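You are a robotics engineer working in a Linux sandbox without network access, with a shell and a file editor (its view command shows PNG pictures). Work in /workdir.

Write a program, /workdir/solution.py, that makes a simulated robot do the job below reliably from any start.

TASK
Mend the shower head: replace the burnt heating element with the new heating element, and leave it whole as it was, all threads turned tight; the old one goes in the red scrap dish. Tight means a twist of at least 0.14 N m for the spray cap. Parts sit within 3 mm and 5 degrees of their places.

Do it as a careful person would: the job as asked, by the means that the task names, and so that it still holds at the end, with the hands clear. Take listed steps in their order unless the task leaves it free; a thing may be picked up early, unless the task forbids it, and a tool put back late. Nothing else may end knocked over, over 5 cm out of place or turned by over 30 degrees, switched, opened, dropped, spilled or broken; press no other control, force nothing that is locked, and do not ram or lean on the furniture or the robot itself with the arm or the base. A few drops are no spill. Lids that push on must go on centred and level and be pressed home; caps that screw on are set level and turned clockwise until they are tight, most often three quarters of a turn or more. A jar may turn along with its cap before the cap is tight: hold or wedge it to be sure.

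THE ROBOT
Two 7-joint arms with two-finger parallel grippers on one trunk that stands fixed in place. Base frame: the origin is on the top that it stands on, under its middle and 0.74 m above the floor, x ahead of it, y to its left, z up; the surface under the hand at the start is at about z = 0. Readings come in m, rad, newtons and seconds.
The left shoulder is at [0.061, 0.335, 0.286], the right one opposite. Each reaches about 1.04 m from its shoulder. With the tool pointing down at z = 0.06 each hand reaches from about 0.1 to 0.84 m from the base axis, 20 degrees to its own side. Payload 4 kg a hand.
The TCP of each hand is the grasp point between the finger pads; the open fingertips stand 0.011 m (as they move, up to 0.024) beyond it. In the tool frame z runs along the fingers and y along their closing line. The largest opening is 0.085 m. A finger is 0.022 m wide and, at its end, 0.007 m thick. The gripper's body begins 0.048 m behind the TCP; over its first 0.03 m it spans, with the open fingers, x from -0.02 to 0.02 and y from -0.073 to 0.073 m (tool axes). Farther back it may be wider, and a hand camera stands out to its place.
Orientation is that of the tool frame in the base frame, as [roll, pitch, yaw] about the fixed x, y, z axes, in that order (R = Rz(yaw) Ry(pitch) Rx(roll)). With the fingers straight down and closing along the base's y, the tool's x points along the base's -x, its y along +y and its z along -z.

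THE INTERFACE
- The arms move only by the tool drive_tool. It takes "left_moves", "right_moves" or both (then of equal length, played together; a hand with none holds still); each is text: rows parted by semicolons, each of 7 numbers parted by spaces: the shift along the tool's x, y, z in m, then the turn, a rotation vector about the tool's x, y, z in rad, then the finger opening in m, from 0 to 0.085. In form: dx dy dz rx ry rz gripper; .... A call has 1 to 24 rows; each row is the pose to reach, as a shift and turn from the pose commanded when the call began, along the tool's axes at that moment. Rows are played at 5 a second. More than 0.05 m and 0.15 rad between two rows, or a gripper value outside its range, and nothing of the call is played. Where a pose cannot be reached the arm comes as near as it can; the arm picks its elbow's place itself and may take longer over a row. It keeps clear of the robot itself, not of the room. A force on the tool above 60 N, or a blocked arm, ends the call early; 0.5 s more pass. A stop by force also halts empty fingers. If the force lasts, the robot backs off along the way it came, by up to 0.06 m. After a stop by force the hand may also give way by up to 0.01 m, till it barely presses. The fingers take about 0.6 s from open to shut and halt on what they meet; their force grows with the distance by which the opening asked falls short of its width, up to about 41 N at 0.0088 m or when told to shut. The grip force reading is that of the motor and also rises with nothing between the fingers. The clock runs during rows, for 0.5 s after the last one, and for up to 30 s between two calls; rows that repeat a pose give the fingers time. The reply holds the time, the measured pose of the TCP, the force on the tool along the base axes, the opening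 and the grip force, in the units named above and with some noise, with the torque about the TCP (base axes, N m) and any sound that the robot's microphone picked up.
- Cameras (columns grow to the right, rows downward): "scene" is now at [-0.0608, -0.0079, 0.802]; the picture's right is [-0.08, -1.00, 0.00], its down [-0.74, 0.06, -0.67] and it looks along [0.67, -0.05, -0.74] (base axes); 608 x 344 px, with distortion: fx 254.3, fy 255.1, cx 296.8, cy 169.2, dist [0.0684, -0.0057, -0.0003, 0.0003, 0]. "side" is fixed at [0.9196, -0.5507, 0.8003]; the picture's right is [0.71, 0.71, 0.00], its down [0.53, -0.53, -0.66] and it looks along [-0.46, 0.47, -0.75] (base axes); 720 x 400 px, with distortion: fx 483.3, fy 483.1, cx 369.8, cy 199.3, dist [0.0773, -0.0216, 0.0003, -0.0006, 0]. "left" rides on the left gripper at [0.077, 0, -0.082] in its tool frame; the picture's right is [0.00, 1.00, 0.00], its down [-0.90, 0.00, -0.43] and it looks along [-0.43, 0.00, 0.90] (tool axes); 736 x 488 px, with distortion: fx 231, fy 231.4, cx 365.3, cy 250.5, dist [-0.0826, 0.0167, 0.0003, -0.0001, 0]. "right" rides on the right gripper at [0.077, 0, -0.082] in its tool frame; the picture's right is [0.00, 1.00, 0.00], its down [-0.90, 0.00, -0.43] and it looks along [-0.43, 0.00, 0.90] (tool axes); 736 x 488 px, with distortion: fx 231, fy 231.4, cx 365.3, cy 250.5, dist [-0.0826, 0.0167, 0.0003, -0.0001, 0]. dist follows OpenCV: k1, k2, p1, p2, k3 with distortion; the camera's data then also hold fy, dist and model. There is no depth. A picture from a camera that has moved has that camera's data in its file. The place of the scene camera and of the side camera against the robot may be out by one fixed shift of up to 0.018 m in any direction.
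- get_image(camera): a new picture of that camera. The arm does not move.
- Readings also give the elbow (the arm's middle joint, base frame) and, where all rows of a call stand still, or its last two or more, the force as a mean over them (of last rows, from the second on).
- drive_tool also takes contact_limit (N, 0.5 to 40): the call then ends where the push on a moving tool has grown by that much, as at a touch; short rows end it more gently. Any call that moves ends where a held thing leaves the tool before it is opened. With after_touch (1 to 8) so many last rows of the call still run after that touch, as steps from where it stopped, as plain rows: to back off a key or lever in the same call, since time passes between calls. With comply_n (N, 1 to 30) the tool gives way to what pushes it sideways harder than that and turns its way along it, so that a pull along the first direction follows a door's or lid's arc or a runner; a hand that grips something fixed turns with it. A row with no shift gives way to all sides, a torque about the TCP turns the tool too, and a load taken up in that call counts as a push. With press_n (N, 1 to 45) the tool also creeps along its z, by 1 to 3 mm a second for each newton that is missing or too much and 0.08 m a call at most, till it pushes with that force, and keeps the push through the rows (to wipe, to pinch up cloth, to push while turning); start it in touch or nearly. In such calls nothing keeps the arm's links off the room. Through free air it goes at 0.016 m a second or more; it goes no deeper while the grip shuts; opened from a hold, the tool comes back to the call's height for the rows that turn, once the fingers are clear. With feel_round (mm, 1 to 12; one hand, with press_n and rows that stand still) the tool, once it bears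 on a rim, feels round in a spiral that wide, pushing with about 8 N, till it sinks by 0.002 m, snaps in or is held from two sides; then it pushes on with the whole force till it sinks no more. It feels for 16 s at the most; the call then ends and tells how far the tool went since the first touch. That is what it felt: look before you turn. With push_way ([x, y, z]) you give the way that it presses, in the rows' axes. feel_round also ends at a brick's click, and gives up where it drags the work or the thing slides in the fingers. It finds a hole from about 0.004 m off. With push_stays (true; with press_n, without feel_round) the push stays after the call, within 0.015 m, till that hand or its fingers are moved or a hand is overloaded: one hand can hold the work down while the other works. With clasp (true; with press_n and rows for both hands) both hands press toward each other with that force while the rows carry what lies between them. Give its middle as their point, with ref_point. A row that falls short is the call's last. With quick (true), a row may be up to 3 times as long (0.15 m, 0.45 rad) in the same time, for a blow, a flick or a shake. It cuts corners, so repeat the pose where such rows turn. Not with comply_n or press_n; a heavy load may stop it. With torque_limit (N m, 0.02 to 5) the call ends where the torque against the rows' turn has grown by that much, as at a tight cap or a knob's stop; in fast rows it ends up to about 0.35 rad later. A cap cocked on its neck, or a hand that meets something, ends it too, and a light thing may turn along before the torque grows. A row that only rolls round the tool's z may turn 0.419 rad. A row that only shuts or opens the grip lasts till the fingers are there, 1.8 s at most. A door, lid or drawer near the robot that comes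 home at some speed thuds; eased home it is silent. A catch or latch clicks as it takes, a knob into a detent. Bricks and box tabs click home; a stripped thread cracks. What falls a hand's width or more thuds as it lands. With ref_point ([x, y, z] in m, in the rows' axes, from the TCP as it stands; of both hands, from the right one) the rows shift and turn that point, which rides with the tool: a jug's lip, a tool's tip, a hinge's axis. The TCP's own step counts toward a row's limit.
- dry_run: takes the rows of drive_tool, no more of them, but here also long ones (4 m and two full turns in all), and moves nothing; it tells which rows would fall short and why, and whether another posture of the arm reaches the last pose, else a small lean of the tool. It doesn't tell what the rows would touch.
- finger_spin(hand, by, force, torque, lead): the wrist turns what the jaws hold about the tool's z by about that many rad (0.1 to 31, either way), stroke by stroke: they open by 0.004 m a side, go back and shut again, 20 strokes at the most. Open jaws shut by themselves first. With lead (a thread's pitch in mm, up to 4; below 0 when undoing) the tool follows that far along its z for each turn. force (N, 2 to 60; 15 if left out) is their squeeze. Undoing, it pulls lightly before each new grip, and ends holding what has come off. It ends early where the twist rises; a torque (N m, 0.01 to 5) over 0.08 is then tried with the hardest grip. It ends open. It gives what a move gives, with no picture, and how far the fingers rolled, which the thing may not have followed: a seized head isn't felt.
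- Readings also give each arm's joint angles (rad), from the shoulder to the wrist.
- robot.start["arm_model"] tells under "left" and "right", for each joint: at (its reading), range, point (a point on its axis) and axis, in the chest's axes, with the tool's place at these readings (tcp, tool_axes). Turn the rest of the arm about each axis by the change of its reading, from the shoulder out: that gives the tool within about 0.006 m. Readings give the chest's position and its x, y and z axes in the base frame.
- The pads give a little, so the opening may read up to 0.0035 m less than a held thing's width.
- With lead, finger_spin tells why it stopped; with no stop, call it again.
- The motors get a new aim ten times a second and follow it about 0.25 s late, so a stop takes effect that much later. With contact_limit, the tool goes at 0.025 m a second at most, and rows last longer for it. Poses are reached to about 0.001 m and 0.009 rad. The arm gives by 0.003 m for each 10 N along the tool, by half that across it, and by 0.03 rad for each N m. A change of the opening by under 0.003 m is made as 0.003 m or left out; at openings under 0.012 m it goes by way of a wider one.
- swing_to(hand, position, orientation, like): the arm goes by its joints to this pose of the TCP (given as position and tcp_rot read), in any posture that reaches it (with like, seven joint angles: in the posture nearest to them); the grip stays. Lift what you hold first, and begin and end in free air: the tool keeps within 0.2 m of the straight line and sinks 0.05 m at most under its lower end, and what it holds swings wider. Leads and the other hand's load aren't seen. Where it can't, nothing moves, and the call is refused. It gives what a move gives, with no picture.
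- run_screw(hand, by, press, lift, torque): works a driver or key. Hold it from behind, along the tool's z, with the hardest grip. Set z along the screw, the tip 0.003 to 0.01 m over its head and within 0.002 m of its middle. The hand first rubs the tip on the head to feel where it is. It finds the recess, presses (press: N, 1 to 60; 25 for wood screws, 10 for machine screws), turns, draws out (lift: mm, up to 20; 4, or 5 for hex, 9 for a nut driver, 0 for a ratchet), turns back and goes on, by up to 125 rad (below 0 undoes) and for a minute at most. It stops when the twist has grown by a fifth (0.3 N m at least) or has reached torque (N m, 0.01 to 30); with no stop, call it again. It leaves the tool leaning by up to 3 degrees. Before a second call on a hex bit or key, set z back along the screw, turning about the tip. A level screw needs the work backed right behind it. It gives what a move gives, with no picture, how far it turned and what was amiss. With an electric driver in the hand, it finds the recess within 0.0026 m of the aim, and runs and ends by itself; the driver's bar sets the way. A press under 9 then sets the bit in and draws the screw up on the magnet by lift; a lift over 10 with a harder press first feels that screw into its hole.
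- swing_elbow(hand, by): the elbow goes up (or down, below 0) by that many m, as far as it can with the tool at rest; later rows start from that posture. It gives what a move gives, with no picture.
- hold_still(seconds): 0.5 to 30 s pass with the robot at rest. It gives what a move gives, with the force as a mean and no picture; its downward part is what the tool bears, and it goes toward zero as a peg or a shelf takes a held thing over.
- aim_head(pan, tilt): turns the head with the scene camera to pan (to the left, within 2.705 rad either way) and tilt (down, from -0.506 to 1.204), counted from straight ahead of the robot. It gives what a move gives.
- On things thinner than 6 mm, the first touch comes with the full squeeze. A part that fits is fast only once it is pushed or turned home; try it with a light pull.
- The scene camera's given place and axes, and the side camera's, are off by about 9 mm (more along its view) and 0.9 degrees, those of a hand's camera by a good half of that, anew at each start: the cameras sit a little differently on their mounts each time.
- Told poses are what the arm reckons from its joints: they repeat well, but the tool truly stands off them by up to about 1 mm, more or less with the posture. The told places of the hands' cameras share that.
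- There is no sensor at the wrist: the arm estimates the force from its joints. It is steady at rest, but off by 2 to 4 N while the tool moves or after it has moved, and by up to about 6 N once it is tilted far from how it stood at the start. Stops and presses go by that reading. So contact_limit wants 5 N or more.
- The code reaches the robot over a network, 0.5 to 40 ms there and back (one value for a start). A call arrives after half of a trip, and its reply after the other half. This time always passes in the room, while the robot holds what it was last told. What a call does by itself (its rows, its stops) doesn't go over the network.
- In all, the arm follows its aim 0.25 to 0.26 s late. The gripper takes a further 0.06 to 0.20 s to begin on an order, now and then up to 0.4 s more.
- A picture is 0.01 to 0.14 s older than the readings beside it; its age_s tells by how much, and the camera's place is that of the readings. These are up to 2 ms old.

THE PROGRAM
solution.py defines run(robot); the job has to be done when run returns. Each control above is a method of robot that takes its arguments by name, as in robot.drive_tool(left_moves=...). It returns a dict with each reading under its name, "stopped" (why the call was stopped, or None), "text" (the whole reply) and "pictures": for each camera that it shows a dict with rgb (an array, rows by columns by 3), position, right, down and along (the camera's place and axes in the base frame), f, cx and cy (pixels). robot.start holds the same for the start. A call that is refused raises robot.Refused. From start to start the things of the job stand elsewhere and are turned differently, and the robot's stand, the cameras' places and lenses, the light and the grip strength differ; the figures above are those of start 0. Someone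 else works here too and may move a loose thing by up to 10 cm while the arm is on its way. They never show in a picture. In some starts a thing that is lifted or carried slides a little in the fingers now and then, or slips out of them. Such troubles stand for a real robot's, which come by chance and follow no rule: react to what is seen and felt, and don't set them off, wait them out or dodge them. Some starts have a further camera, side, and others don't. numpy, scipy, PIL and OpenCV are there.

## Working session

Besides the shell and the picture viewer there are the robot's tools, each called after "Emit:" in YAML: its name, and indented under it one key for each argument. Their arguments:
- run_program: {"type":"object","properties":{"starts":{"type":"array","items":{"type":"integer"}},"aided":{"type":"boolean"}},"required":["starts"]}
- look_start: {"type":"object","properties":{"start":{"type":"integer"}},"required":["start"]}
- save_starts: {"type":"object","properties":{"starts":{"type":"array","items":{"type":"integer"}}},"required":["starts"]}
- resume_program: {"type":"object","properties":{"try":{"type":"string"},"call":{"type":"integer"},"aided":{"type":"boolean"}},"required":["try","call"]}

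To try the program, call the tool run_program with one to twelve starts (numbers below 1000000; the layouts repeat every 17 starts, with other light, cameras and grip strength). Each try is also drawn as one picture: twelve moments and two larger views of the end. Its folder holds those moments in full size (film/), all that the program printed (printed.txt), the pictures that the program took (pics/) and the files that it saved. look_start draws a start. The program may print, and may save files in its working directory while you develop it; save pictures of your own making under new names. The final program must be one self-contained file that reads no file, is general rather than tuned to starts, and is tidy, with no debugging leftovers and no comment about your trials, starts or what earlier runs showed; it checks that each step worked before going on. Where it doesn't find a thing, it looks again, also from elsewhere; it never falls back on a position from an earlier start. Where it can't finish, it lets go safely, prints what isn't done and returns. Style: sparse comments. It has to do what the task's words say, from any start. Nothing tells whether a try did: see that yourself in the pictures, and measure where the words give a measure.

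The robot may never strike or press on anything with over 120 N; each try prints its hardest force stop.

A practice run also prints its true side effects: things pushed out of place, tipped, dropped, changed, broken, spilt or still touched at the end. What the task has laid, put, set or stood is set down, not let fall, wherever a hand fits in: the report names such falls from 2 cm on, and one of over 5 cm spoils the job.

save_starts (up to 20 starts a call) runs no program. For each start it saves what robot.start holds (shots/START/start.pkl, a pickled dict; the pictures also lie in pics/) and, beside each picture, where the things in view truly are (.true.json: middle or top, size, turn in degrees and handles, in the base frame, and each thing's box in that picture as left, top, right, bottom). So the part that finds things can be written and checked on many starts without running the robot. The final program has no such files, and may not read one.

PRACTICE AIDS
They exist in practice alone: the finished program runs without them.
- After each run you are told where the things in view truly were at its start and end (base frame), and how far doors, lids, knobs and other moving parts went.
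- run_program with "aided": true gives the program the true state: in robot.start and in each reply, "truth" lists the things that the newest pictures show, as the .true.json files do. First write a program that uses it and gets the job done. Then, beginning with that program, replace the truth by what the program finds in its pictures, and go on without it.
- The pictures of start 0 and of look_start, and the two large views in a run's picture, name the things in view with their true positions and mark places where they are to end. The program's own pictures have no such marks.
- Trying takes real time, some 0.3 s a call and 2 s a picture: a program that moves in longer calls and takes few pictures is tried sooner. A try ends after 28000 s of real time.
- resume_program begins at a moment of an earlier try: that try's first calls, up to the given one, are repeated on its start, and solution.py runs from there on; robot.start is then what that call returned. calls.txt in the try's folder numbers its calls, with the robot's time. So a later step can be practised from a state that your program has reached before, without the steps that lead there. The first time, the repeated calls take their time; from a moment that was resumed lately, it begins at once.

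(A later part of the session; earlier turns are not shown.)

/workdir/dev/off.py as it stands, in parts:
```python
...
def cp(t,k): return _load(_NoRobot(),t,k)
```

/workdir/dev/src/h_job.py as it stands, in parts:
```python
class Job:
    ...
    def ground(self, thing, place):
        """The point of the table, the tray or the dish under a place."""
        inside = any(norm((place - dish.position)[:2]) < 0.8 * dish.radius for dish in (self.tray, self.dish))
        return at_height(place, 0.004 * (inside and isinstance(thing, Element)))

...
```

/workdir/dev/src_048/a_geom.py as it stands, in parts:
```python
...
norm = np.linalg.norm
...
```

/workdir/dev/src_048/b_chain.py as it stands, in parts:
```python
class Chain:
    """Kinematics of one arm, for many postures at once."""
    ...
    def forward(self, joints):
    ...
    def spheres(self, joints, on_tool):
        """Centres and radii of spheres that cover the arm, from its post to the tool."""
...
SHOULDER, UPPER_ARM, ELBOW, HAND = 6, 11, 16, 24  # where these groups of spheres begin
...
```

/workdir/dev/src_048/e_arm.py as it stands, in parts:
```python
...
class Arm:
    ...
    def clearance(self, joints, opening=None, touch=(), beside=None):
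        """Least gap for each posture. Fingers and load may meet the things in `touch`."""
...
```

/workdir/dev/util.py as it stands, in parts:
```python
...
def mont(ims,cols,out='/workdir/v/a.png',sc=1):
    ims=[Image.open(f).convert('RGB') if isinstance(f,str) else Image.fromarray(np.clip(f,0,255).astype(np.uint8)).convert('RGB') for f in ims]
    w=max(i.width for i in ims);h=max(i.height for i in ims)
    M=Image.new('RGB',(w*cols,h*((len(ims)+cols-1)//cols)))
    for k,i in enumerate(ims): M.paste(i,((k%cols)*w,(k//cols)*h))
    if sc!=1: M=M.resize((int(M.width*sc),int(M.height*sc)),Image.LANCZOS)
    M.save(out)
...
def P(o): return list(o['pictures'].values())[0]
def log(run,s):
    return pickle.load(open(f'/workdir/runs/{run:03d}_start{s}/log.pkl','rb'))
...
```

```bash
cd /workdir/dev && cat > t39.py <<'E'
from off import *
S,L=log(49,148)
for k in range(188,200):
    e=L[k-1];a=e['args'];h=a.get('hand','left')
    print(k,e['control'],a.get('hand',''),round(e['time_s'],1),np.round(e[h+'_position'],3),np.round(e[h+'_joint angles'],2),np.round(a.get('like',0),2),np.round(e[h+'_force']))
print(L[193]['text'][:200])
J=cp('049_start148',8);J.rig.reading.update(L[192]);A=J.helper
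a,b=[np.array(L[k][A.side+'_joint angles']) for k in (192,193)]
line=np.linspace(a,b,21);print(np.c_[A.chain.forward(line)[0],A.clearance(line)].round(3),J.body.position)
E
python t39.py; ls /workdir/runs/049_start148/film
```

```text
188 drive_tool  328.1 [0.179 0.638 0.6  ] [-1.1  -0.04  0.1   0.96  0.01  1.91 -0.  ] 0 [-0. -1. -4.]
189 drive_tool  329.4 [0.179 0.638 0.6  ] [-1.1  -0.04  0.1   0.96  0.01  1.91 -0.  ] 0 [-0. -1. -4.]
190 drive_tool  330.4 [0.179 0.638 0.6  ] [-1.1  -0.04  0.1   0.96  0.01  1.91 -0.  ] 0 [-0. -1. -4.]
191 swing_to right 333.1 [ 0.494 -0.087  0.129] [ 0.5   0.62 -0.02  1.6   0.01  0.92 -0.13] [ 0.51  0.62  0.    1.59 -0.    0.93 -0.12] [ 1. -1. -1.]
192 get_image  333.1 [0.179 0.638 0.6  ] [-1.1  -0.04  0.1   0.96  0.01  1.91 -0.  ] 0 [-0. -1. -4.]
193 swing_to left 346.0 [0.154 0.546 0.61 ] [-0.11 -0.39  0.38  1.16  0.37  1.96 -0.44] [-0.08 -0.4   0.39  1.16  0.39  1.96 -0.46] [-1. -2. -2.]
194 swing_to left 351.3 [ 0.381 -0.026  0.194] [ 0.82  0.28 -0.17  2.12  0.82  0.34  0.89] [ 0.82  0.3  -0.16  2.09  0.77  0.36  0.93] [-9.  3.  6.]
195 swing_to left 354.0 [ 0.437 -0.103  0.12 ] [ 1.29  0.87 -0.    1.6   1.13  1.06  0.8 ] [1.29 0.86 0.   1.61 1.13 1.05 0.8 ] [ 0. -2. -1.]
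196 get_image  354.0 [ 0.437 -0.103  0.12 ] [ 1.29  0.87 -0.    1.6   1.13  1.06  0.8 ] 0 [ 0. -2. -1.]
197 swing_to left 362.8 [ 0.386 -0.024  0.191] [ 0.78  0.3  -0.2   2.09  0.78  0.38  0.93] [ 0.82  0.3  -0.16  2.09  0.77  0.36  0.93] [ 1. -4.  0.]
198 swing_to left 368.0 [0.154 0.546 0.61 ] [-0.11 -0.39  0.38  1.16  0.38  1.96 -0.44] [-0.08 -0.4   0.39  1.16  0.39  1.96 -0.46] [ 1. -0. -2.]
199 swing_to left 371.4 [0.18  0.638 0.6  ] [-1.09 -0.03  0.1   0.95  0.01  1.92  0.  ] [-1.2  -0.03  0.    0.95 -0.    1.92  0.  ] [ 1. -1. -3.]
time_s: 351.3
left_position: [0.3809, -0.0255, 0.1939]
left_tcp_rot: [-2.642, 0.22, -2.533]
left_force: [-9.1, 2.6, 6.0]
left_wrist_torque: [-0.21, -0.46, -0.22]
left_grip_width: 0.085
left_grasp_forc
[[ 0.153  0.546  0.61   0.115]
 [ 0.193  0.551  0.602  0.113]
 [ 0.233  0.551  0.593  0.106]
 [ 0.273  0.547  0.582  0.102]
 [ 0.313  0.538  0.57   0.105]
 [ 0.351  0.523  0.557  0.083]
 [ 0.388  0.504  0.542  0.055]
 [ 0.422  0.48   0.525  0.042]
 [ 0.453  0.451  0.507  0.045]
 [ 0.48   0.418  0.487  0.03 ]
 [ 0.503  0.382  0.466  0.026]
 [ 0.52   0.342  0.442  0.039]
 [ 0.532  0.299  0.418  0.055]
 [ 0.538  0.254  0.392  0.072]
 [ 0.536  0.209  0.365  0.064]
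 [ 0.528  0.163  0.336  0.059]
 [ 0.512  0.119  0.308  0.043]
 [ 0.489  0.077  0.279  0.035]
 [ 0.46   0.038  0.25   0.037]
 [ 0.423  0.003  0.221  0.021]
 [ 0.381 -0.026  0.194  0.043]] [ 0.4939 -0.0874  0.    ]
00_0s.png
01_32s.png
02_54s.png
03_88s.png
04_113s.png
05_162s.png
06_212s.png
07_309s.png
08_389s.png
09_481s.png
10_664s.png
11_716s.png
```

```bash
cd /workdir/dev && python - <<'E'
from off import *
S,L=log(49,148)
for k in (192,193,194,195):
    e=L[k-1];print(k,e['right_position'],e['right_force'],e['left_elbow'],[l for l in e['text'].splitlines() if 'heard' in l],[(t['name'][:8],t['centre'],t['yaw']) for t in e['truth'] if t['name'] in('shower body','new heating element')])
J=cp('049_start148',8);J.rig.reading.update(L[192]);A=J.helper
a,b=[np.array(L[k][A.side+'_joint angles']) for k in (192,193)]
c,r=A.spheres(np.linspace(a,b,41));print('lowest left',(c[:,ELBOW:,2]-r[ELBOW:]).min());c,r=J.main.spheres();print('lowest right',(c[:,ELBOW:,2]-r[ELBOW:]).min())
mont([P(L[191])['rgb'],P(L[195])['rgb']],2,sc=.8)
E
```

```text
192 [0.4937, -0.0874, 0.1293] [1.1, -1.4, -1.1] [0.049, 0.3201, 0.7059] [] [('shower b', [0.473, -0.096, 0.033], 22.0), ('new heat', [0.436, 0.03, 0.022], -4.0)]
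193 [0.4937, -0.0872, 0.1295] [0.8, -1.8, -1.1] [-0.099, 0.318, 0.675] [] [('shower b', [0.473, -0.096, 0.033], 22.0), ('new heat', [0.436, 0.03, 0.022], -4.0)]
194 [0.4999, -0.091, 0.1358] [6.9, -9.6, 8.0] [0.144, 0.2481, 0.69] [] [('shower b', [0.46, -0.154, 0.033], -17.0), ('new heat', [0.396, 0.0, 0.022], -42.0)]
195 [0.494, -0.0875, 0.1293] [0.0, -0.9, -0.9] [0.155, 0.024, 0.558] [] [('shower b', [0.46, -0.154, 0.033], -17.0), ('new heat', [0.396, -0.001, 0.022], -40.0)]
lowest left 0.1605941870616143
lowest right 0.1050118413057156
```

View /workdir/v/a.png

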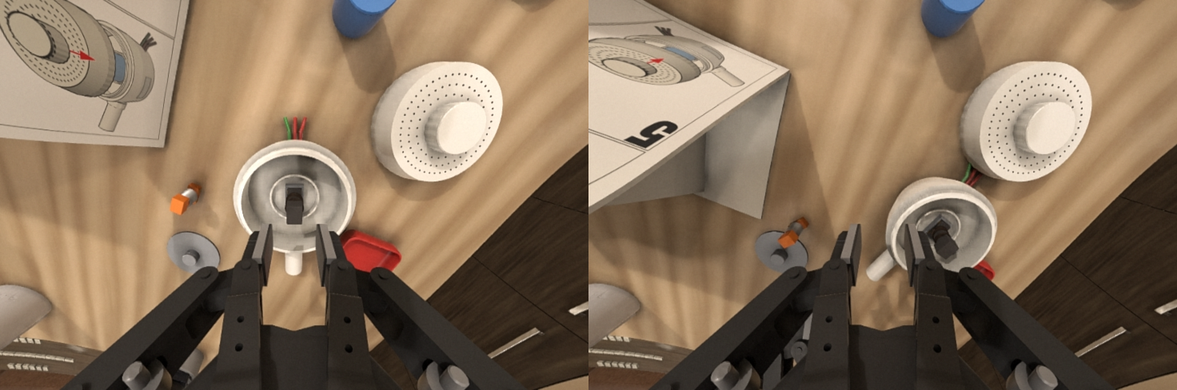

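```bash
cd /workdir/dev && cat > t40.py <<'E'
from off import *
S,L=log(49,148);prev=None
for k,e in enumerate(L,1):
    for t in e['truth']:
        if 'leaflet' in t['name'] and (prev is None or abs(t['yaw']-prev)>3): print(k,t);prev=t['yaw']
J=cp('049_start148',8);J.rig.reading.update(L[192]);A=J.helper;sp=J.space
h=((sp.taken*(sp.grid[...,2]+.01)).max(2)*100).round().astype(int)
c=((np.array([.66,.16,0])-sp.ORIGIN)/sp.CELL).round().astype(int)
print('y',(sp.ground[0,c[1]-18:c[1]+19:2,1]*100).round())
for i in range(c[0]-10,c[0]+11,2): print(round(sp.ground[i,0,0],2),h[i,c[1]-18:c[1]+19:2])
mont(['/workdir/runs/049_start148/film/'+f for f in ('07_309s.png','08_389s.png','11_716s.png','00_0s.png')],2,sc=.7)
E
python t40.py
```

```text
1 {'name': 'shower leaflet', 'centre': [0.695, 0.164, 0.133], 'size': [0.42, 0.193, 0.265], 'yaw': -2.0, 'tilt': 0, 'foot_top_z': [0.0, 0.265]}
194 {'name': 'shower leaflet', 'centre': [0.539, 0.128, 0.19], 'size': [0.42, 0.193, 0.265], 'yaw': 68.0, 'tilt': 17, 'foot_top_z': [0.0, 0.379]}
195 {'name': 'shower leaflet', 'centre': [0.485, 0.259, 0.133], 'size': [0.42, 0.193, 0.265], 'yaw': 88.0, 'tilt': 0, 'foot_top_z': [0.0, 0.265]}
240 {'name': 'shower leaflet', 'centre': [0.479, 0.302, 0.133], 'size': [0.42, 0.193, 0.265], 'yaw': 82.0, 'tilt': 0, 'foot_top_z': [0.0, 0.265]}
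y [-10.  -7.  -4.  -1.   1.   4.   7.  10.  14.  17.  20.  23.  25.  28.  31.  34.  38.  40.  44.]
0.51 [ 0  0  0  0  0  0  2 12 16 18 25 26 24  0  0  0  0  0 40]
0.54 [ 0  0  0  0  0  0 10 15 19 18 26 26 24  0  0  0  0  0  0]
0.57 [ 0  0  0  0  0  0 13 15 20 24 26 26 24  0  0  0  0  0  0]
0.6 [ 0  0  0  0  0  0 13 18 20 24 26 26 22  0  0  0  0  0  0]
0.63 [ 0  0  0  0  0  0 15 18 20 24 26 26 22 16  0 40 40 38 49]
0.66 [ 0  0  0  0  0 13 15 18 20 24 26 26 24 16 37 40 38 49 49]
0.69 [ 0  0  0  0  0 13 15 12 20 24 26 26 24 16 37 49 38 49 49]
0.72 [ 0  0  0  0  0 13 10  4 20 24 26 25 22 16 49 49 49 49 49]
0.75 [ 0  0  0  0  0  0 16 18 20 24 26 25 24 16 49 49 49 49 49]
0.78 [ 0  0  0  0  0  0 15 18 20 24 26 30 18 15 44 49 44 49 49]
0.81 [ 0  0  0  0  0  0 12 18 20 24 26 30 24 12 43 49 49 49 49]
```

View /workdir/v/a.png

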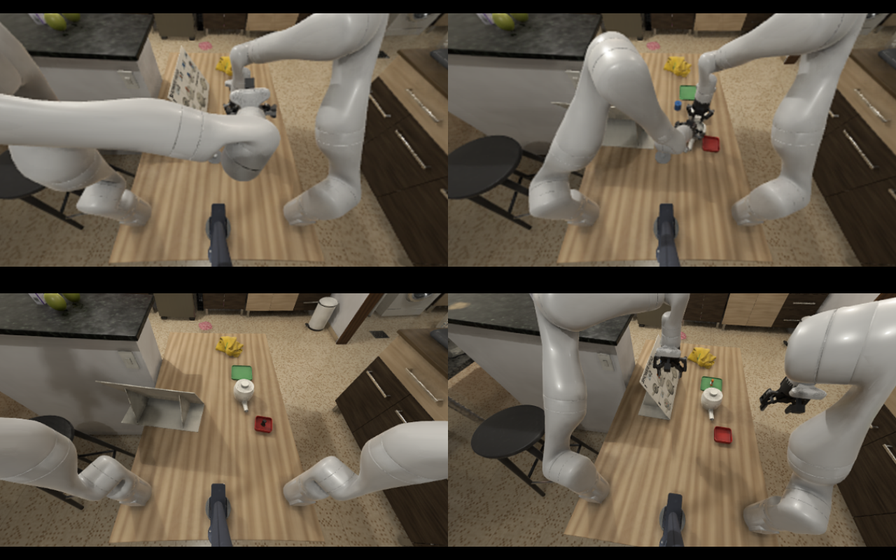

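```bash
cd /workdir/dev && cat > t41.py <<'E'
from off import *
R=[]
for d in sorted(glob.glob('/workdir/runs/*/log.pkl')):
    n=d.split('/')[3]
    if int(n[:3]) not in (33,34,36,38,48,49): continue
    S,L=pickle.load(open(d,'rb'));C={s:Chain(S,s) for s in('left','right')};first={};rep={}
    for k,(p,e) in enumerate(zip(L,L[1:]),2):
        for t in e.get('truth',[]):
            if any(w in t['name'] for w in('shower body','element','spray cap','baffle','chamber','scrap')) and 'dish' not in t['name']: continue
            if 'centre' not in t: continue
            c=np.r_[t['centre'],t.get('yaw',0)/1000];first.setdefault(t['name'],c)
            if abs(c-first[t['name']]).max()>.004: print(n,k,t['name'],(1000*(c-first[t['name']])).round(),e['who'][:4]);first[t['name']]=c
        if e['control']=='swing_to':
            h=e['args']['hand'];a,b=np.array(p[h+'_joint angles']),np.array(e[h+'_joint angles'])
            x=C[h].forward(np.linspace(a,b,21))[0];u=x[-1]-x[0];t=((x-x[0])@u/(u@u+1e-9)).clip(0,1)
            R.append((int(n[:3]),int(n[9:]),k,e['time_s']-p['time_s']-min(e['cpu'],30),norm(x-x[0]-t[:,None]*u,axis=1).max(),min(x[0,2],x[-1,2])-x[:,2].min(),norm(np.diff(x,axis=0),axis=1).sum(),norm(np.diff(x,axis=0),axis=1).max()*20,abs(b-e['args']['like']).max(),*abs(b-a)))
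np.save('swings.npy',R);print(len(R))
E
time python t41.py
```

```text
033_start104 8 guava [-80. -48.   0.   0.] ['raise_hands', 'rest', 'go', 'swing']
033_start104 9 guava [80. 48.  0.  0.] ['survey', 'grip', 'order']
033_start104 9 guava [-80. -48.   0.   0.] ['survey', 'grip', 'order']
033_start104 10 guava [80. 48.  0.  0.] ['survey', 'look', 'look']
033_start104 10 guava [-80. -48.   0.   0.] ['survey', 'look', 'look']
033_start104 11 guava [80. 48.  0.  0.] ['survey', 'grip', 'order']
033_start104 11 guava [-80. -48.   0.   0.] ['survey', 'grip', 'order']
033_start104 12 guava [80. 48.  0.  0.] ['survey', 'look', 'look']
033_start104 12 guava [-80. -48.   0.   0.] ['survey', 'look', 'look']
033_start104 13 guava [80. 48.  0.  0.] ['survey', 'grip', 'order']
033_start104 13 guava [-80. -48.   0.   0.] ['survey', 'grip', 'order']
033_start104 14 guava [80. 48.  0.  0.] ['survey', 'look', 'look']
033_start104 14 guava [-80. -48.   0.   0.] ['survey', 'look', 'look']
033_start104 15 guava [80. 48.  0.  0.] ['survey', 'grip', 'order']
033_start104 15 guava [-80. -48.   0.   0.] ['survey', 'grip', 'order']
033_start104 16 guava [80. 48.  0.  0.] ['survey', 'look', 'look']
033_start104 16 guava [-80. -48.   0.   0.] ['survey', 'look', 'look']
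033_start104 17 guava [80. 48.  0.  0.] ['survey']
033_start104 17 guava [-80. -48.   0.   0.] ['survey']
033_start104 18 guava [80. 48.  0.  0.] ['survey', 'look']
033_start104 18 guava [-80. -48.   0.   0.] ['survey', 'look']
033_start104 19 guava [80. 48.  0.  0.] ['survey']
033_start104 19 guava [-80. -48.   0.   0.] ['survey']
033_start104 20 guava [80. 48.  0.  0.] ['survey', 'look']
033_start104 20 guava [-80. -48.   0.   0.] ['survey', 'look']
033_start104 21 guava [80. 48.  0.  0.] ['survey']
033_start104 21 guava [-80. -48.   0.   0.] ['survey']
033_start104 22 guava [80. 48.  0.  0.] ['survey', 'look']
033_start104 22 guava [-80. -48.   0.   0.] ['survey', 'look']
033_start104 23 guava [80. 48.  0.  0.] ['survey', 'overlook', 'go', 'swing']
033_start104 23 guava [-80. -48.   0.   0.] ['survey', 'overlook', 'go', 'swing']
033_start104 24 guava [80. 48.  0.  0.] ['survey', 'overlook', 'look', 'look']
033_start104 24 guava [-80. -48.   0.   0.] ['survey', 'overlook', 'look', 'look']
033_start104 25 guava [80. 48.  0.  0.] ['survey', 'overlook', 'go', 'swing']
033_start104 25 guava [-80. -48.   0.   0.] ['survey', 'overlook', 'go', 'swing']
033_start104 26 guava [80. 48.  0.  0.] ['survey', 'overlook', 'look', 'look']
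033_start104 26 guava [-80. -48.   0.   0.] ['survey', 'overlook', 'look', 'look']
033_start104 27 guava [80. 48.  0.  0.] ['survey', 'rest', 'go', 'swing']
033_start104 27 guava [-80. -48.   0.   0.] ['survey', 'rest', 'go', 'swing']
033_start104 486 guava [80. 48.  0.  0.] ['rest', 'go', 'swing', 'order']
033_start104 486 guava [-80. -48.   0.   0.] ['rest', 'go', 'swing', 'order']
033_start107 10 guava [80. 48.  0.  0.] ['survey', 'look', 'look']
033_start107 10 guava [-80. -48.   0.   0.] ['survey', 'look', 'look']
033_start107 11 guava [80. 48.  0.  0.] ['survey', 'grip', 'order']
033_start107 11 guava [-80. -48.   0.   0.] ['survey', 'grip', 'order']
033_start107 12 guava [80. 48.  0.  0.] ['survey', 'look', 'look']
033_start107 12 guava [-80. -48.   0.   0.] ['survey', 'look', 'look']
033_start107 13 guava [80. 48.  0.  0.] ['survey', 'grip', 'order']
033_start107 13 guava [-80. -48.   0.   0.] ['survey', 'grip', 'order']
033_start107 14 guava [80. 48.  0.  0.] ['survey', 'look', 'look']
033_start107 14 guava [-80. -48.   0.   0.] ['survey', 'look', 'look']
033_start107 15 guava [80. 48.  0.  0.] ['survey', 'grip', 'order']
033_start107 15 guava [-80. -48.   0.   0.] ['survey', 'grip', 'order']
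033_start107 16 guava [80. 48.  0.  0.] ['survey', 'look', 'look']
033_start107 16 guava [-80. -48.   0.   0.] ['survey', 'look', 'look']
033_start107 17 guava [80. 48.  0.  0.] ['survey']
033_start107 17 guava [-80. -48.   0.   0.] ['survey']
033_start107 18 guava [80. 48.  0.  0.] ['survey', 'look']
033_start107 18 guava [-80. -48.   0.   0.] ['survey', 'look']
033_start107 19 guava [80. 48.  0.  0.] ['survey']
033_start107 19 guava [-80. -48.   0.   0.] ['survey']
033_start107 20 guava [80. 48.  0.  0.] ['survey', 'look']
033_start107 20 guava [-80. -48.   0.   0.] ['survey', 'look']
033_start107 21 guava [80. 48.  0.  0.] ['survey']
033_start107 21 guava [-80. -48.   0.   0.] ['survey']
033_start107 22 guava [80. 48.  0.  0.] ['survey', 'look']
033_start107 22 guava [-80. -48.   0.   0.] ['survey', 'look']
033_start107 23 guava [80. 48.  0.  0.] ['survey', 'overlook', 'go', 'swing']
033_start107 23 guava [-80. -48.   0.   0.] ['survey', 'overlook', 'go', 'swing']
033_start107 24 guava [80. 48.  0.  0.] ['survey', 'overlook', 'look', 'look']
033_start107 24 guava [-80. -48.   0.   0.] ['survey', 'overlook', 'look', 'look']
033_start107 25 guava [80. 48.  0.  0.] ['survey', 'overlook', 'go', 'swing']
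033_start107 25 guava [-80. -48.   0.   0.] ['survey', 'overlook', 'go', 'swing']
033_start107 26 guava [80. 48.  0.  0.] ['survey', 'overlook', 'look', 'look']
033_start107 26 guava [-80. -48.   0.   0.] ['survey', 'overlook', 'look', 'look']
033_start107 27 guava [80. 48.  0.  0.] ['survey', 'rest', 'go', 'swing']
033_start107 27 guava [-80. -48.   0.   0.] ['survey', 'rest', 'go', 'swing']
034_start110 421 red scrap dish [ 2. 17.  0. 12.] ['mount', 'tighten', 'screw', 'twist']
034_start112 106 guava [ 90. -22.   0.   0.] ['remove', 'pull', 'hold_down', 'go']
034_start112 132 guava [-90.  22.   0.   0.] ['remove', 'pull', 'rest', 'go']
034_start112 132 guava [ 90. -22.   0.   0.] ['remove', 'pull', 'rest', 'go']
034_start112 133 guava [-90.  22.   0.   0.] ['remove', 'pull', 'rest', 'go']
034_start112 144 guava [ 90. -22.   0.   0.] ['remove', 'pull', 'hold_down', 'go']
034_start112 168 guava [-90.  22.   0.   0.] ['remove', 'pull', 'rest', 'go']
034_start115 11 guava [80. 48.  0.  0.] ['survey', 'look', 'look']
034_start115 11 guava [-80. -48.   0.   0.] ['survey', 'look', 'look']
034_start115 12 guava [80. 48.  0.  0.] ['survey', 'grip', 'order']
034_start115 12 guava [-80. -48.   0.   0.] ['survey', 'grip', 'order']
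034_start115 13 guava [80. 48.  0.  0.] ['survey', 'look', 'look']
034_start115 13 guava [-80. -48.   0.   0.] ['survey', 'look', 'look']
034_start115 14 guava [80. 48.  0.  0.] ['survey', 'grip', 'order']
034_start115 14 guava [-80. -48.   0.   0.] ['survey', 'grip', 'order']
034_start115 15 guava [80. 48.  0.  0.] ['survey', 'look', 'look']
034_start115 15 guava [-80. -48.   0.   0.] ['survey', 'look', 'look']
034_start115 16 guava [80. 48.  0.  0.] ['survey', 'grip', 'order']
034_start115 16 guava [-80. -48.   0.   0.] ['survey', 'grip', 'order']
034_start115 17 guava [80. 48.  0.  0.] ['survey', 'look', 'look']
034_start115 17 guava [-80. -48.   0.   0.] ['survey', 'look', 'look']
034_start115 18 guava [80. 48.  0.  0.] ['survey']
034_start115 18 guava [-80. -48.   0.   0.] ['survey']
034_start115 19 guava [80. 48.  0.  0.] ['survey', 'look']
034_start115 19 guava [-80. -48.   0.   0.] ['survey', 'look']
034_start115 20 guava [80. 48.  0.  0.] ['survey']
034_start115 20 guava [-80. -48.   0.   0.] ['survey']
034_start115 21 guava [80. 48.  0.  0.] ['survey', 'look']
034_start115 21 guava [-80. -48.   0.   0.] ['survey', 'look']
034_start115 22 guava [80. 48.  0.  0.] ['survey']
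034_start115 22 guava [-80. -48.   0.   0.] ['survey']
034_start115 23 guava [80. 48.  0.  0.] ['survey', 'look']
034_start115 23 guava [-80. -48.   0.   0.] ['survey', 'look']
034_start115 24 guava [80. 48.  0.  0.] ['survey', 'overlook', 'go', 'swing']
034_start115 24 guava [-80. -48.   0.   0.] ['survey', 'overlook', 'go', 'swing']
034_start115 25 guava [80. 48.  0.  0.] ['survey', 'overlook', 'look', 'look']
034_start115 25 guava [-80. -48.   0.   0.] ['survey', 'overlook', 'look', 'look']
034_start115 26 guava [80. 48.  0.  0.] ['survey', 'overlook', 'go', 'swing']
034_start115 26 guava [-80. -48.   0.   0.] ['survey', 'overlook', 'go', 'swing']
034_start115 27 guava [80. 48.  0.  0.] ['survey', 'overlook', 'look', 'look']
034_start115 27 guava [-80. -48.   0.   0.] ['survey', 'overlook', 'look', 'look']
034_start115 28 guava [80. 48.  0.  0.] ['survey', 'rest', 'go', 'swing']
034_start115 28 guava [-80. -48.   0.   0.] ['survey', 'rest', 'go', 'swing']
034_start116 10 guava [-80. -48.   0.   0.] ['survey', 'look', 'look']
034_start116 11 guava [80. 48.  0.  0.] ['survey', 'grip', 'order']
034_start116 11 guava [-80. -48.   0.   0.] ['survey', 'grip', 'order']
034_start116 12 guava [80. 48.  0.  0.] ['survey', 'look', 'look']
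034_start116 12 guava [-80. -48.   0.   0.] ['survey', 'look', 'look']
034_start116 13 guava [80. 48.  0.  0.] ['survey', 'grip', 'order']
034_start116 13 guava [-80. -48.   0.   0.] ['survey', 'grip', 'order']
034_start116 14 guava [80. 48.  0.  0.] ['survey', 'look', 'look']
034_start116 14 guava [-80. -48.   0.   0.] ['survey', 'look', 'look']
034_start116 15 guava [80. 48.  0.  0.] ['survey', 'grip', 'order']
034_start116 15 guava [-80. -48.   0.   0.] ['survey', 'grip', 'order']
034_start116 16 guava [80. 48.  0.  0.] ['survey', 'look', 'look']
034_start116 16 guava [-80. -48.   0.   0.] ['survey', 'look', 'look']
034_start116 17 guava [80. 48.  0.  0.] ['survey']
034_start116 17 guava [-80. -48.   0.   0.] ['survey']
034_start116 18 guava [80. 48.  0.  0.] ['survey', 'look']
034_start116 18 guava [-80. -48.   0.   0.] ['survey', 'look']
034_start116 19 guava [80. 48.  0.  0.] ['survey']
034_start116 19 guava [-80. -48.   0.   0.] ['survey']
034_start116 20 guava [80. 48.  0.  0.] ['survey', 'look']
034_start116 20 guava [-80. -48.   0.   0.] ['survey', 'look']
034_start116 21 guava [80. 48.  0.  0.] ['survey']
034_start116 21 guava [-80. -48.   0.   0.] ['survey']
034_start116 22 guava [80. 48.  0.  0.] ['survey', 'look']
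034_start116 22 guava [-80. -48.   0.   0.] ['survey', 'look']
034_start116 23 guava [80. 48.  0.  0.] ['survey', 'overlook', 'go', 'swing']
034_start116 23 guava [-80. -48.   0.   0.] ['survey', 'overlook', 'go', 'swing']
034_start116 24 guava [80. 48.  0.  0.] ['survey', 'overlook', 'look', 'look']
034_start116 24 guava [-80. -48.   0.   0.] ['survey', 'overlook', 'look', 'look']
034_start116 25 guava [80. 48.  0.  0.] ['survey', 'overlook', 'go', 'swing']
034_start116 25 guava [-80. -48.   0.   0.] ['survey', 'overlook', 'go', 'swing']
034_start116 26 guava [80. 48.  0.  0.] ['survey', 'overlook', 'look', 'look']
034_start116 26 guava [-80. -48.   0.   0.] ['survey', 'overlook', 'look', 'look']
034_start116 27 guava [80. 48.  0.  0.] ['survey', 'rest', 'go', 'swing']
034_start116 27 guava [-80. -48.   0.   0.] ['survey', 'rest', 'go', 'swing']
034_start118 140 guava [ 90. -23.   0.   0.] ['remove', 'pull', 'rest', 'go']
036_start121 10 guava [-80. -48.   0.   0.] ['survey', 'look', 'look']
036_start121 11 guava [80. 48.  0.  0.] ['survey', 'grip', 'order']
036_start121 11 guava [-80. -48.   0.   0.] ['survey', 'grip', 'order']
036_start121 12 guava [80. 48.  0.  0.] ['survey', 'look', 'look']
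036_start121 12 guava [-80. -48.   0.   0.] ['survey', 'look', 'look']
036_start121 13 guava [80. 48.  0.  0.] ['survey', 'grip', 'order']
036_start121 13 guava [-80. -48.   0.   0.] ['survey', 'grip', 'order']
036_start121 14 guava [80. 48.  0.  0.] ['survey', 'look', 'look']
036_start121 14 guava [-80. -48.   0.   0.] ['survey', 'look', 'look']
036_start121 15 guava [80. 48.  0.  0.] ['survey', 'grip', 'order']
036_start121 15 guava [-80. -48.   0.   0.] ['survey', 'grip', 'order']
036_start121 16 guava [80. 48.  0.  0.] ['survey', 'look', 'look']
036_start121 16 guava [-80. -48.   0.   0.] ['survey', 'look', 'look']
036_start121 17 guava [80. 48.  0.  0.] ['survey']
036_start121 17 guava [-80. -48.   0.   0.] ['survey']
036_start121 18 guava [80. 48.  0.  0.] ['survey', 'look']
036_start121 18 guava [-80. -48.   0.   0.] ['survey', 'look']
036_start121 19 guava [80. 48.  0.  0.] ['survey']
036_start121 19 guava [-80. -48.   0.   0.] ['survey']
036_start121 20 guava [80. 48.  0.  0.] ['survey', 'look']
036_start121 20 guava [-80. -48.   0.   0.] ['survey', 'look']
036_start121 21 guava [80. 48.  0.  0.] ['survey']
036_start121 21 guava [-80. -48.   0.   0.] ['survey']
036_start121 22 guava [80. 48.  0.  0.] ['survey', 'look']
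036_start121 22 guava [-80. -48.   0.   0.] ['survey', 'look']
036_start122 10 guava [-80. -48.   0.   0.] ['survey', 'look', 'look']
036_start122 11 guava [80. 48.  0.  0.] ['survey', 'grip', 'order']
036_start122 11 guava [-80. -48.   0.   0.] ['survey', 'grip', 'order']
036_start122 12 guava [80. 48.  0.  0.] ['survey', 'look', 'look']
036_start122 12 guava [-80. -48.   0.   0.] ['survey', 'look', 'look']
036_start122 13 guava [80. 48.  0.  0.] ['survey', 'grip', 'order']
036_start122 13 guava [-80. -48.   0.   0.] ['survey', 'grip', 'order']
036_start122 14 guava [80. 48.  0.  0.] ['survey', 'look', 'look']
036_start122 14 guava [-80. -48.   0.   0.] ['survey', 'look', 'look']
036_start122 15 guava [80. 48.  0.  0.] ['survey', 'grip', 'order']
036_start122 15 guava [-80. -48.   0.   0.] ['survey', 'grip', 'order']
036_start122 16 guava [80. 48.  0.  0.] ['survey', 'look', 'look']
036_start122 16 guava [-80. -48.   0.   0.] ['survey', 'look', 'look']
036_start122 17 guava [80. 48.  0.  0.] ['survey']
036_start122 17 guava [-80. -48.   0.   0.] ['survey']
036_start122 18 guava [80. 48.  0.  0.] ['survey', 'look']
036_start122 18 guava [-80. -48.   0.   0.] ['survey', 'look']
036_start122 19 guava [80. 48.  0.  0.] ['survey']
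036_start122 19 guava [-80. -48.   0.   0.] ['survey']
036_start122 20 guava [80. 48.  0.  0.] ['survey', 'look']
036_start122 20 guava [-80. -48.   0.   0.] ['survey', 'look']
036_start122 21 guava [80. 48.  0.  0.] ['survey']
036_start122 21 guava [-80. -48.   0.   0.] ['survey']
036_start122 22 guava [80. 48.  0.  0.] ['survey', 'look']
036_start122 22 guava [-80. -48.   0.   0.] ['survey', 'look']
038_start124 10 guava [-80. -48.   0.   0.] ['survey', 'look', 'look']
038_start124 11 guava [80. 48.  0.  0.] ['survey', 'grip', 'order']
038_start124 11 guava [-80. -48.   0.   0.] ['survey', 'grip', 'order']
038_start124 12 guava [80. 48.  0.  0.] ['survey', 'look', 'look']
038_start124 12 guava [-80. -48.   0.   0.] ['survey', 'look', 'look']
038_start124 13 guava [80. 48.  0.  0.] ['survey', 'grip', 'order']
038_start124 13 guava [-80. -48.   0.   0.] ['survey', 'grip', 'order']
038_start124 14 guava [80. 48.  0.  0.] ['survey', 'look', 'look']
038_start124 14 guava [-80. -48.   0.   0.] ['survey', 'look', 'look']
038_start124 15 guava [80. 48.  0.  0.] ['survey', 'grip', 'order']
038_start124 15 guava [-80. -48.   0.   0.] ['survey', 'grip', 'order']
038_start124 16 guava [80. 48.  0.  0.] ['survey', 'look', 'look']
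038_start124 16 guava [-80. -48.   0.   0.] ['survey', 'look', 'look']
038_start124 17 guava [80. 48.  0.  0.] ['survey']
038_start124 17 guava [-80. -48.   0.   0.] ['survey']
038_start124 18 guava [80. 48.  0.  0.] ['survey', 'look']
< truncated lines 223-276 >
...[-80. -48.   0.   0.] ['survey']
048_start132 22 guava [80. 48.  0.  0.] ['survey', 'look']
048_start132 22 guava [-80. -48.   0.   0.] ['survey', 'look']
048_start132 23 guava [80. 48.  0.  0.] ['survey', 'overlook', 'go', 'swing']
048_start132 23 guava [-80. -48.   0.   0.] ['survey', 'overlook', 'go', 'swing']
048_start132 24 guava [80. 48.  0.  0.] ['survey', 'overlook', 'look', 'look']
048_start132 24 guava [-80. -48.   0.   0.] ['survey', 'overlook', 'look', 'look']
048_start132 25 guava [80. 48.  0.  0.] ['survey', 'overlook', 'go', 'swing']
048_start132 25 guava [-80. -48.   0.   0.] ['survey', 'overlook', 'go', 'swing']
048_start132 26 guava [80. 48.  0.  0.] ['survey', 'overlook', 'look', 'look']
048_start132 26 guava [-80. -48.   0.   0.] ['survey', 'overlook', 'look', 'look']
048_start132 27 guava [80. 48.  0.  0.] ['survey', 'rest', 'go', 'swing']
048_start132 27 guava [-80. -48.   0.   0.] ['survey', 'rest', 'go', 'swing']
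048_start133 8 guava [-80. -48.   0.   0.] ['raise_hands', 'rest', 'go', 'swing']
048_start133 9 guava [80. 48.  0.  0.] ['survey', 'grip', 'order']
048_start133 9 guava [-80. -48.   0.   0.] ['survey', 'grip', 'order']
048_start133 10 guava [80. 48.  0.  0.] ['survey', 'look', 'look']
048_start133 10 guava [-80. -48.   0.   0.] ['survey', 'look', 'look']
048_start133 11 guava [80. 48.  0.  0.] ['survey', 'grip', 'order']
048_start133 11 guava [-80. -48.   0.   0.] ['survey', 'grip', 'order']
048_start133 12 guava [80. 48.  0.  0.] ['survey', 'look', 'look']
048_start133 12 guava [-80. -48.   0.   0.] ['survey', 'look', 'look']
048_start133 13 guava [80. 48.  0.  0.] ['survey', 'grip', 'order']
048_start133 13 guava [-80. -48.   0.   0.] ['survey', 'grip', 'order']
048_start133 14 guava [80. 48.  0.  0.] ['survey', 'look', 'look']
048_start133 14 guava [-80. -48.   0.   0.] ['survey', 'look', 'look']
048_start133 15 guava [80. 48.  0.  0.] ['survey', 'grip', 'order']
048_start133 15 guava [-80. -48.   0.   0.] ['survey', 'grip', 'order']
048_start133 16 guava [80. 48.  0.  0.] ['survey', 'look', 'look']
048_start133 16 guava [-80. -48.   0.   0.] ['survey', 'look', 'look']
048_start133 17 guava [80. 48.  0.  0.] ['survey']
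048_start133 17 guava [-80. -48.   0.   0.] ['survey']
048_start133 18 guava [80. 48.  0.  0.] ['survey', 'look']
048_start133 18 guava [-80. -48.   0.   0.] ['survey', 'look']
048_start133 19 guava [80. 48.  0.  0.] ['survey']
048_start133 19 guava [-80. -48.   0.   0.] ['survey']
048_start133 20 guava [80. 48.  0.  0.] ['survey', 'look']
048_start133 20 guava [-80. -48.   0.   0.] ['survey', 'look']
048_start133 21 guava [80. 48.  0.  0.] ['survey']
048_start133 21 guava [-80. -48.   0.   0.] ['survey']
048_start133 22 guava [80. 48.  0.  0.] ['survey', 'look']
048_start133 22 guava [-80. -48.   0.   0.] ['survey', 'look']
048_start133 23 guava [80. 48.  0.  0.] ['survey', 'overlook', 'go', 'swing']
048_start133 23 guava [-80. -48.   0.   0.] ['survey', 'overlook', 'go', 'swing']
048_start133 24 guava [80. 48.  0.  0.] ['survey', 'overlook', 'look', 'look']
048_start133 24 guava [-80. -48.   0.   0.] ['survey', 'overlook', 'look', 'look']
048_start133 25 guava [80. 48.  0.  0.] ['survey', 'overlook', 'go', 'swing']
048_start133 25 guava [-80. -48.   0.   0.] ['survey', 'overlook', 'go', 'swing']
048_start133 26 guava [80. 48.  0.  0.] ['survey', 'overlook', 'look', 'look']
048_start133 26 guava [-80. -48.   0.   0.] ['survey', 'overlook', 'look', 'look']
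048_start133 27 guava [80. 48.  0.  0.] ['survey', 'rest', 'go', 'swing']
048_start133 27 guava [-80. -48.   0.   0.] ['survey', 'rest', 'go', 'swing']
048_start135 23 guava [ 90. -23.   0.   0.] ['survey', 'overlook', 'go', 'swing']
048_start135 147 guava [-90.  23.   0.   0.] ['remove', 'pull', 'rest', 'go']
048_start135 147 guava [ 90. -23.   0.   0.] ['remove', 'pull', 'rest', 'go']
048_start135 188 guava [-90.  23.   0.   0.] ['remove', 'pull', 'rest', 'go']
048_start135 188 guava [ 90. -23.   0.   0.] ['remove', 'pull', 'rest', 'go']
048_start138 10 guava [-80. -48.   0.   0.] ['survey', 'look', 'look']
048_start138 11 guava [80. 48.  0.  0.] ['survey', 'grip', 'order']
048_start138 11 guava [-80. -48.   0.   0.] ['survey', 'grip', 'order']
048_start138 12 guava [80. 48.  0.  0.] ['survey', 'look', 'look']
048_start138 12 guava [-80. -48.   0.   0.] ['survey', 'look', 'look']
048_start138 13 guava [80. 48.  0.  0.] ['survey', 'grip', 'order']
048_start138 13 guava [-80. -48.   0.   0.] ['survey', 'grip', 'order']
048_start138 14 guava [80. 48.  0.  0.] ['survey', 'look', 'look']
048_start138 14 guava [-80. -48.   0.   0.] ['survey', 'look', 'look']
048_start138 15 guava [80. 48.  0.  0.] ['survey', 'grip', 'order']
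048_start138 15 guava [-80. -48.   0.   0.] ['survey', 'grip', 'order']
048_start138 16 guava [80. 48.  0.  0.] ['survey', 'look', 'look']
048_start138 16 guava [-80. -48.   0.   0.] ['survey', 'look', 'look']
048_start138 17 guava [80. 48.  0.  0.] ['survey']
048_start138 17 guava [-80. -48.   0.   0.] ['survey']
048_start138 18 guava [80. 48.  0.  0.] ['survey', 'look']
048_start138 18 guava [-80. -48.   0.   0.] ['survey', 'look']
048_start138 19 guava [80. 48.  0.  0.] ['survey']
048_start138 19 guava [-80. -48.   0.   0.] ['survey']
048_start138 20 guava [80. 48.  0.  0.] ['survey', 'look']
048_start138 20 guava [-80. -48.   0.   0.] ['survey', 'look']
048_start138 21 guava [80. 48.  0.  0.] ['survey']
048_start138 21 guava [-80. -48.   0.   0.] ['survey']
048_start138 22 guava [80. 48.  0.  0.] ['survey', 'look']
048_start138 22 guava [-80. -48.   0.   0.] ['survey', 'look']
048_start139 10 guava [80. 48.  0.  0.] ['survey', 'look', 'look']
048_start139 10 guava [-80. -48.   0.   0.] ['survey', 'look', 'look']
048_start139 11 guava [80. 48.  0.  0.] ['survey', 'grip', 'order']
048_start139 11 guava [-80. -48.   0.   0.] ['survey', 'grip', 'order']
048_start139 12 guava [80. 48.  0.  0.] ['survey', 'look', 'look']
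048_start139 12 guava [-80. -48.   0.   0.] ['survey', 'look', 'look']
048_start139 13 guava [80. 48.  0.  0.] ['survey', 'grip', 'order']
048_start139 13 guava [-80. -48.   0.   0.] ['survey', 'grip', 'order']
048_start139 14 guava [80. 48.  0.  0.] ['survey', 'look', 'look']
048_start139 14 guava [-80. -48.   0.   0.] ['survey', 'look', 'look']
048_start139 15 guava [80. 48.  0.  0.] ['survey', 'grip', 'order']
048_start139 15 guava [-80. -48.   0.   0.] ['survey', 'grip', 'order']
048_start139 16 guava [80. 48.  0.  0.] ['survey', 'look', 'look']
048_start139 16 guava [-80. -48.   0.   0.] ['survey', 'look', 'look']
048_start139 17 guava [80. 48.  0.  0.] ['survey']
048_start139 17 guava [-80. -48.   0.   0.] ['survey']
048_start139 18 guava [80. 48.  0.  0.] ['survey', 'look']
048_start139 18 guava [-80. -48.   0.   0.] ['survey', 'look']
048_start139 19 guava [80. 48.  0.  0.] ['survey']
048_start139 19 guava [-80. -48.   0.   0.] ['survey']
048_start139 20 guava [80. 48.  0.  0.] ['survey', 'look']
048_start139 20 guava [-80. -48.   0.   0.] ['survey', 'look']
048_start139 21 guava [80. 48.  0.  0.] ['survey']
048_start139 21 guava [-80. -48.   0.   0.] ['survey']
048_start139 22 guava [80. 48.  0.  0.] ['survey', 'look']
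048_start139 22 guava [-80. -48.   0.   0.] ['survey', 'look']
048_start141 10 guava [-80. -48.   0.   0.] ['survey', 'look', 'look']
048_start141 11 guava [80. 48.  0.  0.] ['survey', 'grip', 'order']
048_start141 11 guava [-80. -48.   0.   0.] ['survey', 'grip', 'order']
048_start141 12 guava [80. 48.  0.  0.] ['survey', 'look', 'look']
048_start141 12 guava [-80. -48.   0.   0.] ['survey', 'look', 'look']
048_start141 13 guava [80. 48.  0.  0.] ['survey', 'grip', 'order']
048_start141 13 guava [-80. -48.   0.   0.] ['survey', 'grip', 'order']
048_start141 14 guava [80. 48.  0.  0.] ['survey', 'look', 'look']
048_start141 14 guava [-80. -48.   0.   0.] ['survey', 'look', 'look']
048_start141 15 guava [80. 48.  0.  0.] ['survey', 'grip', 'order']
048_start141 15 guava [-80. -48.   0.   0.] ['survey', 'grip', 'order']
048_start141 16 guava [80. 48.  0.  0.] ['survey', 'look', 'look']
048_start141 16 guava [-80. -48.   0.   0.] ['survey', 'look', 'look']
048_start141 17 guava [80. 48.  0.  0.] ['survey']
048_start141 17 guava [-80. -48.   0.   0.] ['survey']
048_start141 18 guava [80. 48.  0.  0.] ['survey', 'look']
048_start141 18 guava [-80. -48.   0.   0.] ['survey', 'look']
048_start141 19 guava [80. 48.  0.  0.] ['survey']
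048_start141 19 guava [-80. -48.   0.   0.] ['survey']
048_start141 20 guava [80. 48.  0.  0.] ['survey', 'look']
048_start141 20 guava [-80. -48.   0.   0.] ['survey', 'look']
048_start141 21 guava [80. 48.  0.  0.] ['survey']
048_start141 21 guava [-80. -48.   0.   0.] ['survey']
048_start141 22 guava [80. 48.  0.  0.] ['survey', 'look']
048_start141 22 guava [-80. -48.   0.   0.] ['survey', 'look']
048_start141 23 guava [80. 48.  0.  0.] ['survey', 'overlook', 'go', 'swing']
048_start141 23 guava [-80. -48.   0.   0.] ['survey', 'overlook', 'go', 'swing']
048_start141 24 guava [80. 48.  0.  0.] ['survey', 'overlook', 'look', 'look']
048_start141 24 guava [-80. -48.   0.   0.] ['survey', 'overlook', 'look', 'look']
048_start141 25 guava [80. 48.  0.  0.] ['survey', 'overlook', 'go', 'swing']
048_start141 25 guava [-80. -48.   0.   0.] ['survey', 'overlook', 'go', 'swing']
048_start141 26 guava [80. 48.  0.  0.] ['survey', 'overlook', 'look', 'look']
048_start141 26 guava [-80. -48.   0.   0.] ['survey', 'overlook', 'look', 'look']
048_start141 27 guava [80. 48.  0.  0.] ['survey', 'rest', 'go', 'swing']
048_start141 27 guava [-80. -48.   0.   0.] ['survey', 'rest', 'go', 'swing']
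048_start141 380 guava [80. 48.  0.  0.] ['rest', 'go', 'swing', 'order']
049_start148 194 red scrap dish [-20. -25.   0.  -8.] ['remove', 'pull', 'hold_down', 'go']
049_start148 194 shower leaflet [-156.  -36.   57.   70.] ['remove', 'pull', 'hold_down', 'go']
049_start148 195 shower leaflet [-54. 131. -57.  20.] ['remove', 'pull', 'hold_down', 'go']
049_start148 198 shower leaflet [ 1. 11.  0. -2.] ['remove', 'pull', 'hold_down', 'rest']
049_start148 240 shower leaflet [-7. 32.  0. -4.] ['mount', 'take', 'approach', 'go']
049_start149 10 guava [-80. -48.   0.   0.] ['survey', 'look', 'look']
049_start149 11 guava [80. 48.  0.  0.] ['survey', 'grip', 'order']
049_start149 11 guava [-80. -48.   0.   0.] ['survey', 'grip', 'order']
049_start149 12 guava [80. 48.  0.  0.] ['survey', 'look', 'look']
049_start149 12 guava [-80. -48.   0.   0.] ['survey', 'look', 'look']
049_start149 13 guava [80. 48.  0.  0.] ['survey', 'grip', 'order']
049_start149 13 guava [-80. -48.   0.   0.] ['survey', 'grip', 'order']
049_start149 14 guava [80. 48.  0.  0.] ['survey', 'look', 'look']
049_start149 14 guava [-80. -48.   0.   0.] ['survey', 'look', 'look']
049_start149 15 guava [80. 48.  0.  0.] ['survey', 'grip', 'order']
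049_start149 15 guava [-80. -48.   0.   0.] ['survey', 'grip', 'order']
049_start149 16 guava [80. 48.  0.  0.] ['survey', 'look', 'look']
049_start149 16 guava [-80. -48.   0.   0.] ['survey', 'look', 'look']
049_start149 17 guava [80. 48.  0.  0.] ['survey']
049_start149 17 guava [-80. -48.   0.   0.] ['survey']
049_start149 18 guava [80. 48.  0.  0.] ['survey', 'look']
049_start149 18 guava [-80. -48.   0.   0.] ['survey', 'look']
049_start149 19 guava [80. 48.  0.  0.] ['survey']
049_start149 19 guava [-80. -48.   0.   0.] ['survey']
049_start149 20 guava [80. 48.  0.  0.] ['survey', 'look']
049_start149 20 guava [-80. -48.   0.   0.] ['survey', 'look']
049_start149 21 guava [80. 48.  0.  0.] ['survey']
049_start149 21 guava [-80. -48.   0.   0.] ['survey']
049_start149 22 guava [80. 48.  0.  0.] ['survey', 'look']
049_start149 22 guava [-80. -48.   0.   0.] ['survey', 'look']
049_start149 23 guava [80. 48.  0.  0.] ['survey', 'overlook', 'go', 'swing']
049_start149 23 guava [-80. -48.   0.   0.] ['survey', 'overlook', 'go', 'swing']
049_start149 24 guava [80. 48.  0.  0.] ['survey', 'overlook', 'look', 'look']
049_start149 24 guava [-80. -48.   0.   0.] ['survey', 'overlook', 'look', 'look']
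049_start149 25 guava [80. 48.  0.  0.] ['survey', 'overlook', 'go', 'swing']
049_start149 25 guava [-80. -48.   0.   0.] ['survey', 'overlook', 'go', 'swing']
049_start149 26 guava [80. 48.  0.  0.] ['survey', 'overlook', 'look', 'look']
049_start149 26 guava [-80. -48.   0.   0.] ['survey', 'overlook', 'look', 'look']
049_start149 27 guava [80. 48.  0.  0.] ['survey', 'rest', 'go', 'swing']
049_start149 27 guava [-80. -48.   0.   0.] ['survey', 'rest', 'go', 'swing']
049_start150 10 guava [-80. -48.   0.   0.] ['survey', 'look', 'look']
049_start150 11 guava [80. 48.  0.  0.] ['survey', 'grip', 'order']
049_start150 11 guava [-80. -48.   0.   0.] ['survey', 'grip', 'order']
049_start150 12 guava [80. 48.  0.  0.] ['survey', 'look', 'look']
049_start150 12 guava [-80. -48.   0.   0.] ['survey', 'look', 'look']
049_start150 13 guava [80. 48.  0.  0.] ['survey', 'grip', 'order']
049_start150 13 guava [-80. -48.   0.   0.] ['survey', 'grip', 'order']
049_start150 14 guava [80. 48.  0.  0.] ['survey', 'look', 'look']
049_start150 14 guava [-80. -48.   0.   0.] ['survey', 'look', 'look']
049_start150 15 guava [80. 48.  0.  0.] ['survey', 'grip', 'order']
049_start150 15 guava [-80. -48.   0.   0.] ['survey', 'grip', 'order']
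049_start150 16 guava [80. 48.  0.  0.] ['survey', 'look', 'look']
049_start150 16 guava [-80. -48.   0.   0.] ['survey', 'look', 'look']
049_start150 17 guava [80. 48.  0.  0.] ['survey']
049_start150 17 guava [-80. -48.   0.   0.] ['survey']
049_start150 18 guava [80. 48.  0.  0.] ['survey', 'look']
049_start150 18 guava [-80. -48.   0.   0.] ['survey', 'look']
049_start150 19 guava [80. 48.  0.  0.] ['survey']
049_start150 19 guava [-80. -48.   0.   0.] ['survey']
049_start150 20 guava [80. 48.  0.  0.] ['survey', 'look']
049_start150 20 guava [-80. -48.   0.   0.] ['survey', 'look']
049_start150 21 guava [80. 48.  0.  0.] ['survey']
049_start150 21 guava [-80. -48.   0.   0.] ['survey']
049_start150 22 guava [80. 48.  0.  0.] ['survey', 'look']
049_start150 22 guava [-80. -48.   0.   0.] ['survey', 'look']
049_start150 23 guava [80. 48.  0.  0.] ['survey', 'overlook', 'go', 'swing']
049_start150 23 guava [-80. -48.   0.   0.] ['survey', 'overlook', 'go', 'swing']
049_start150 24 guava [80. 48.  0.  0.] ['survey', 'overlook', 'look', 'look']
049_start150 24 guava [-80. -48.   0.   0.] ['survey', 'overlook', 'look', 'look']
049_start150 25 guava [80. 48.  0.  0.] ['survey', 'overlook', 'go', 'swing']
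049_start150 25 guava [-80. -48.   0.   0.] ['survey', 'overlook', 'go', 'swing']
049_start150 26 guava [80. 48.  0.  0.] ['survey', 'overlook', 'look', 'look']
049_start150 26 guava [-80. -48.   0.   0.] ['survey', 'overlook', 'look', 'look']
049_start150 27 guava [80. 48.  0.  0.] ['survey', 'rest', 'go', 'swing']
049_start150 27 guava [-80. -48.   0.   0.] ['survey', 'rest', 'go', 'swing']
3708
real	0m5.534s
user	0m3.193s
sys	0m2.179s
```

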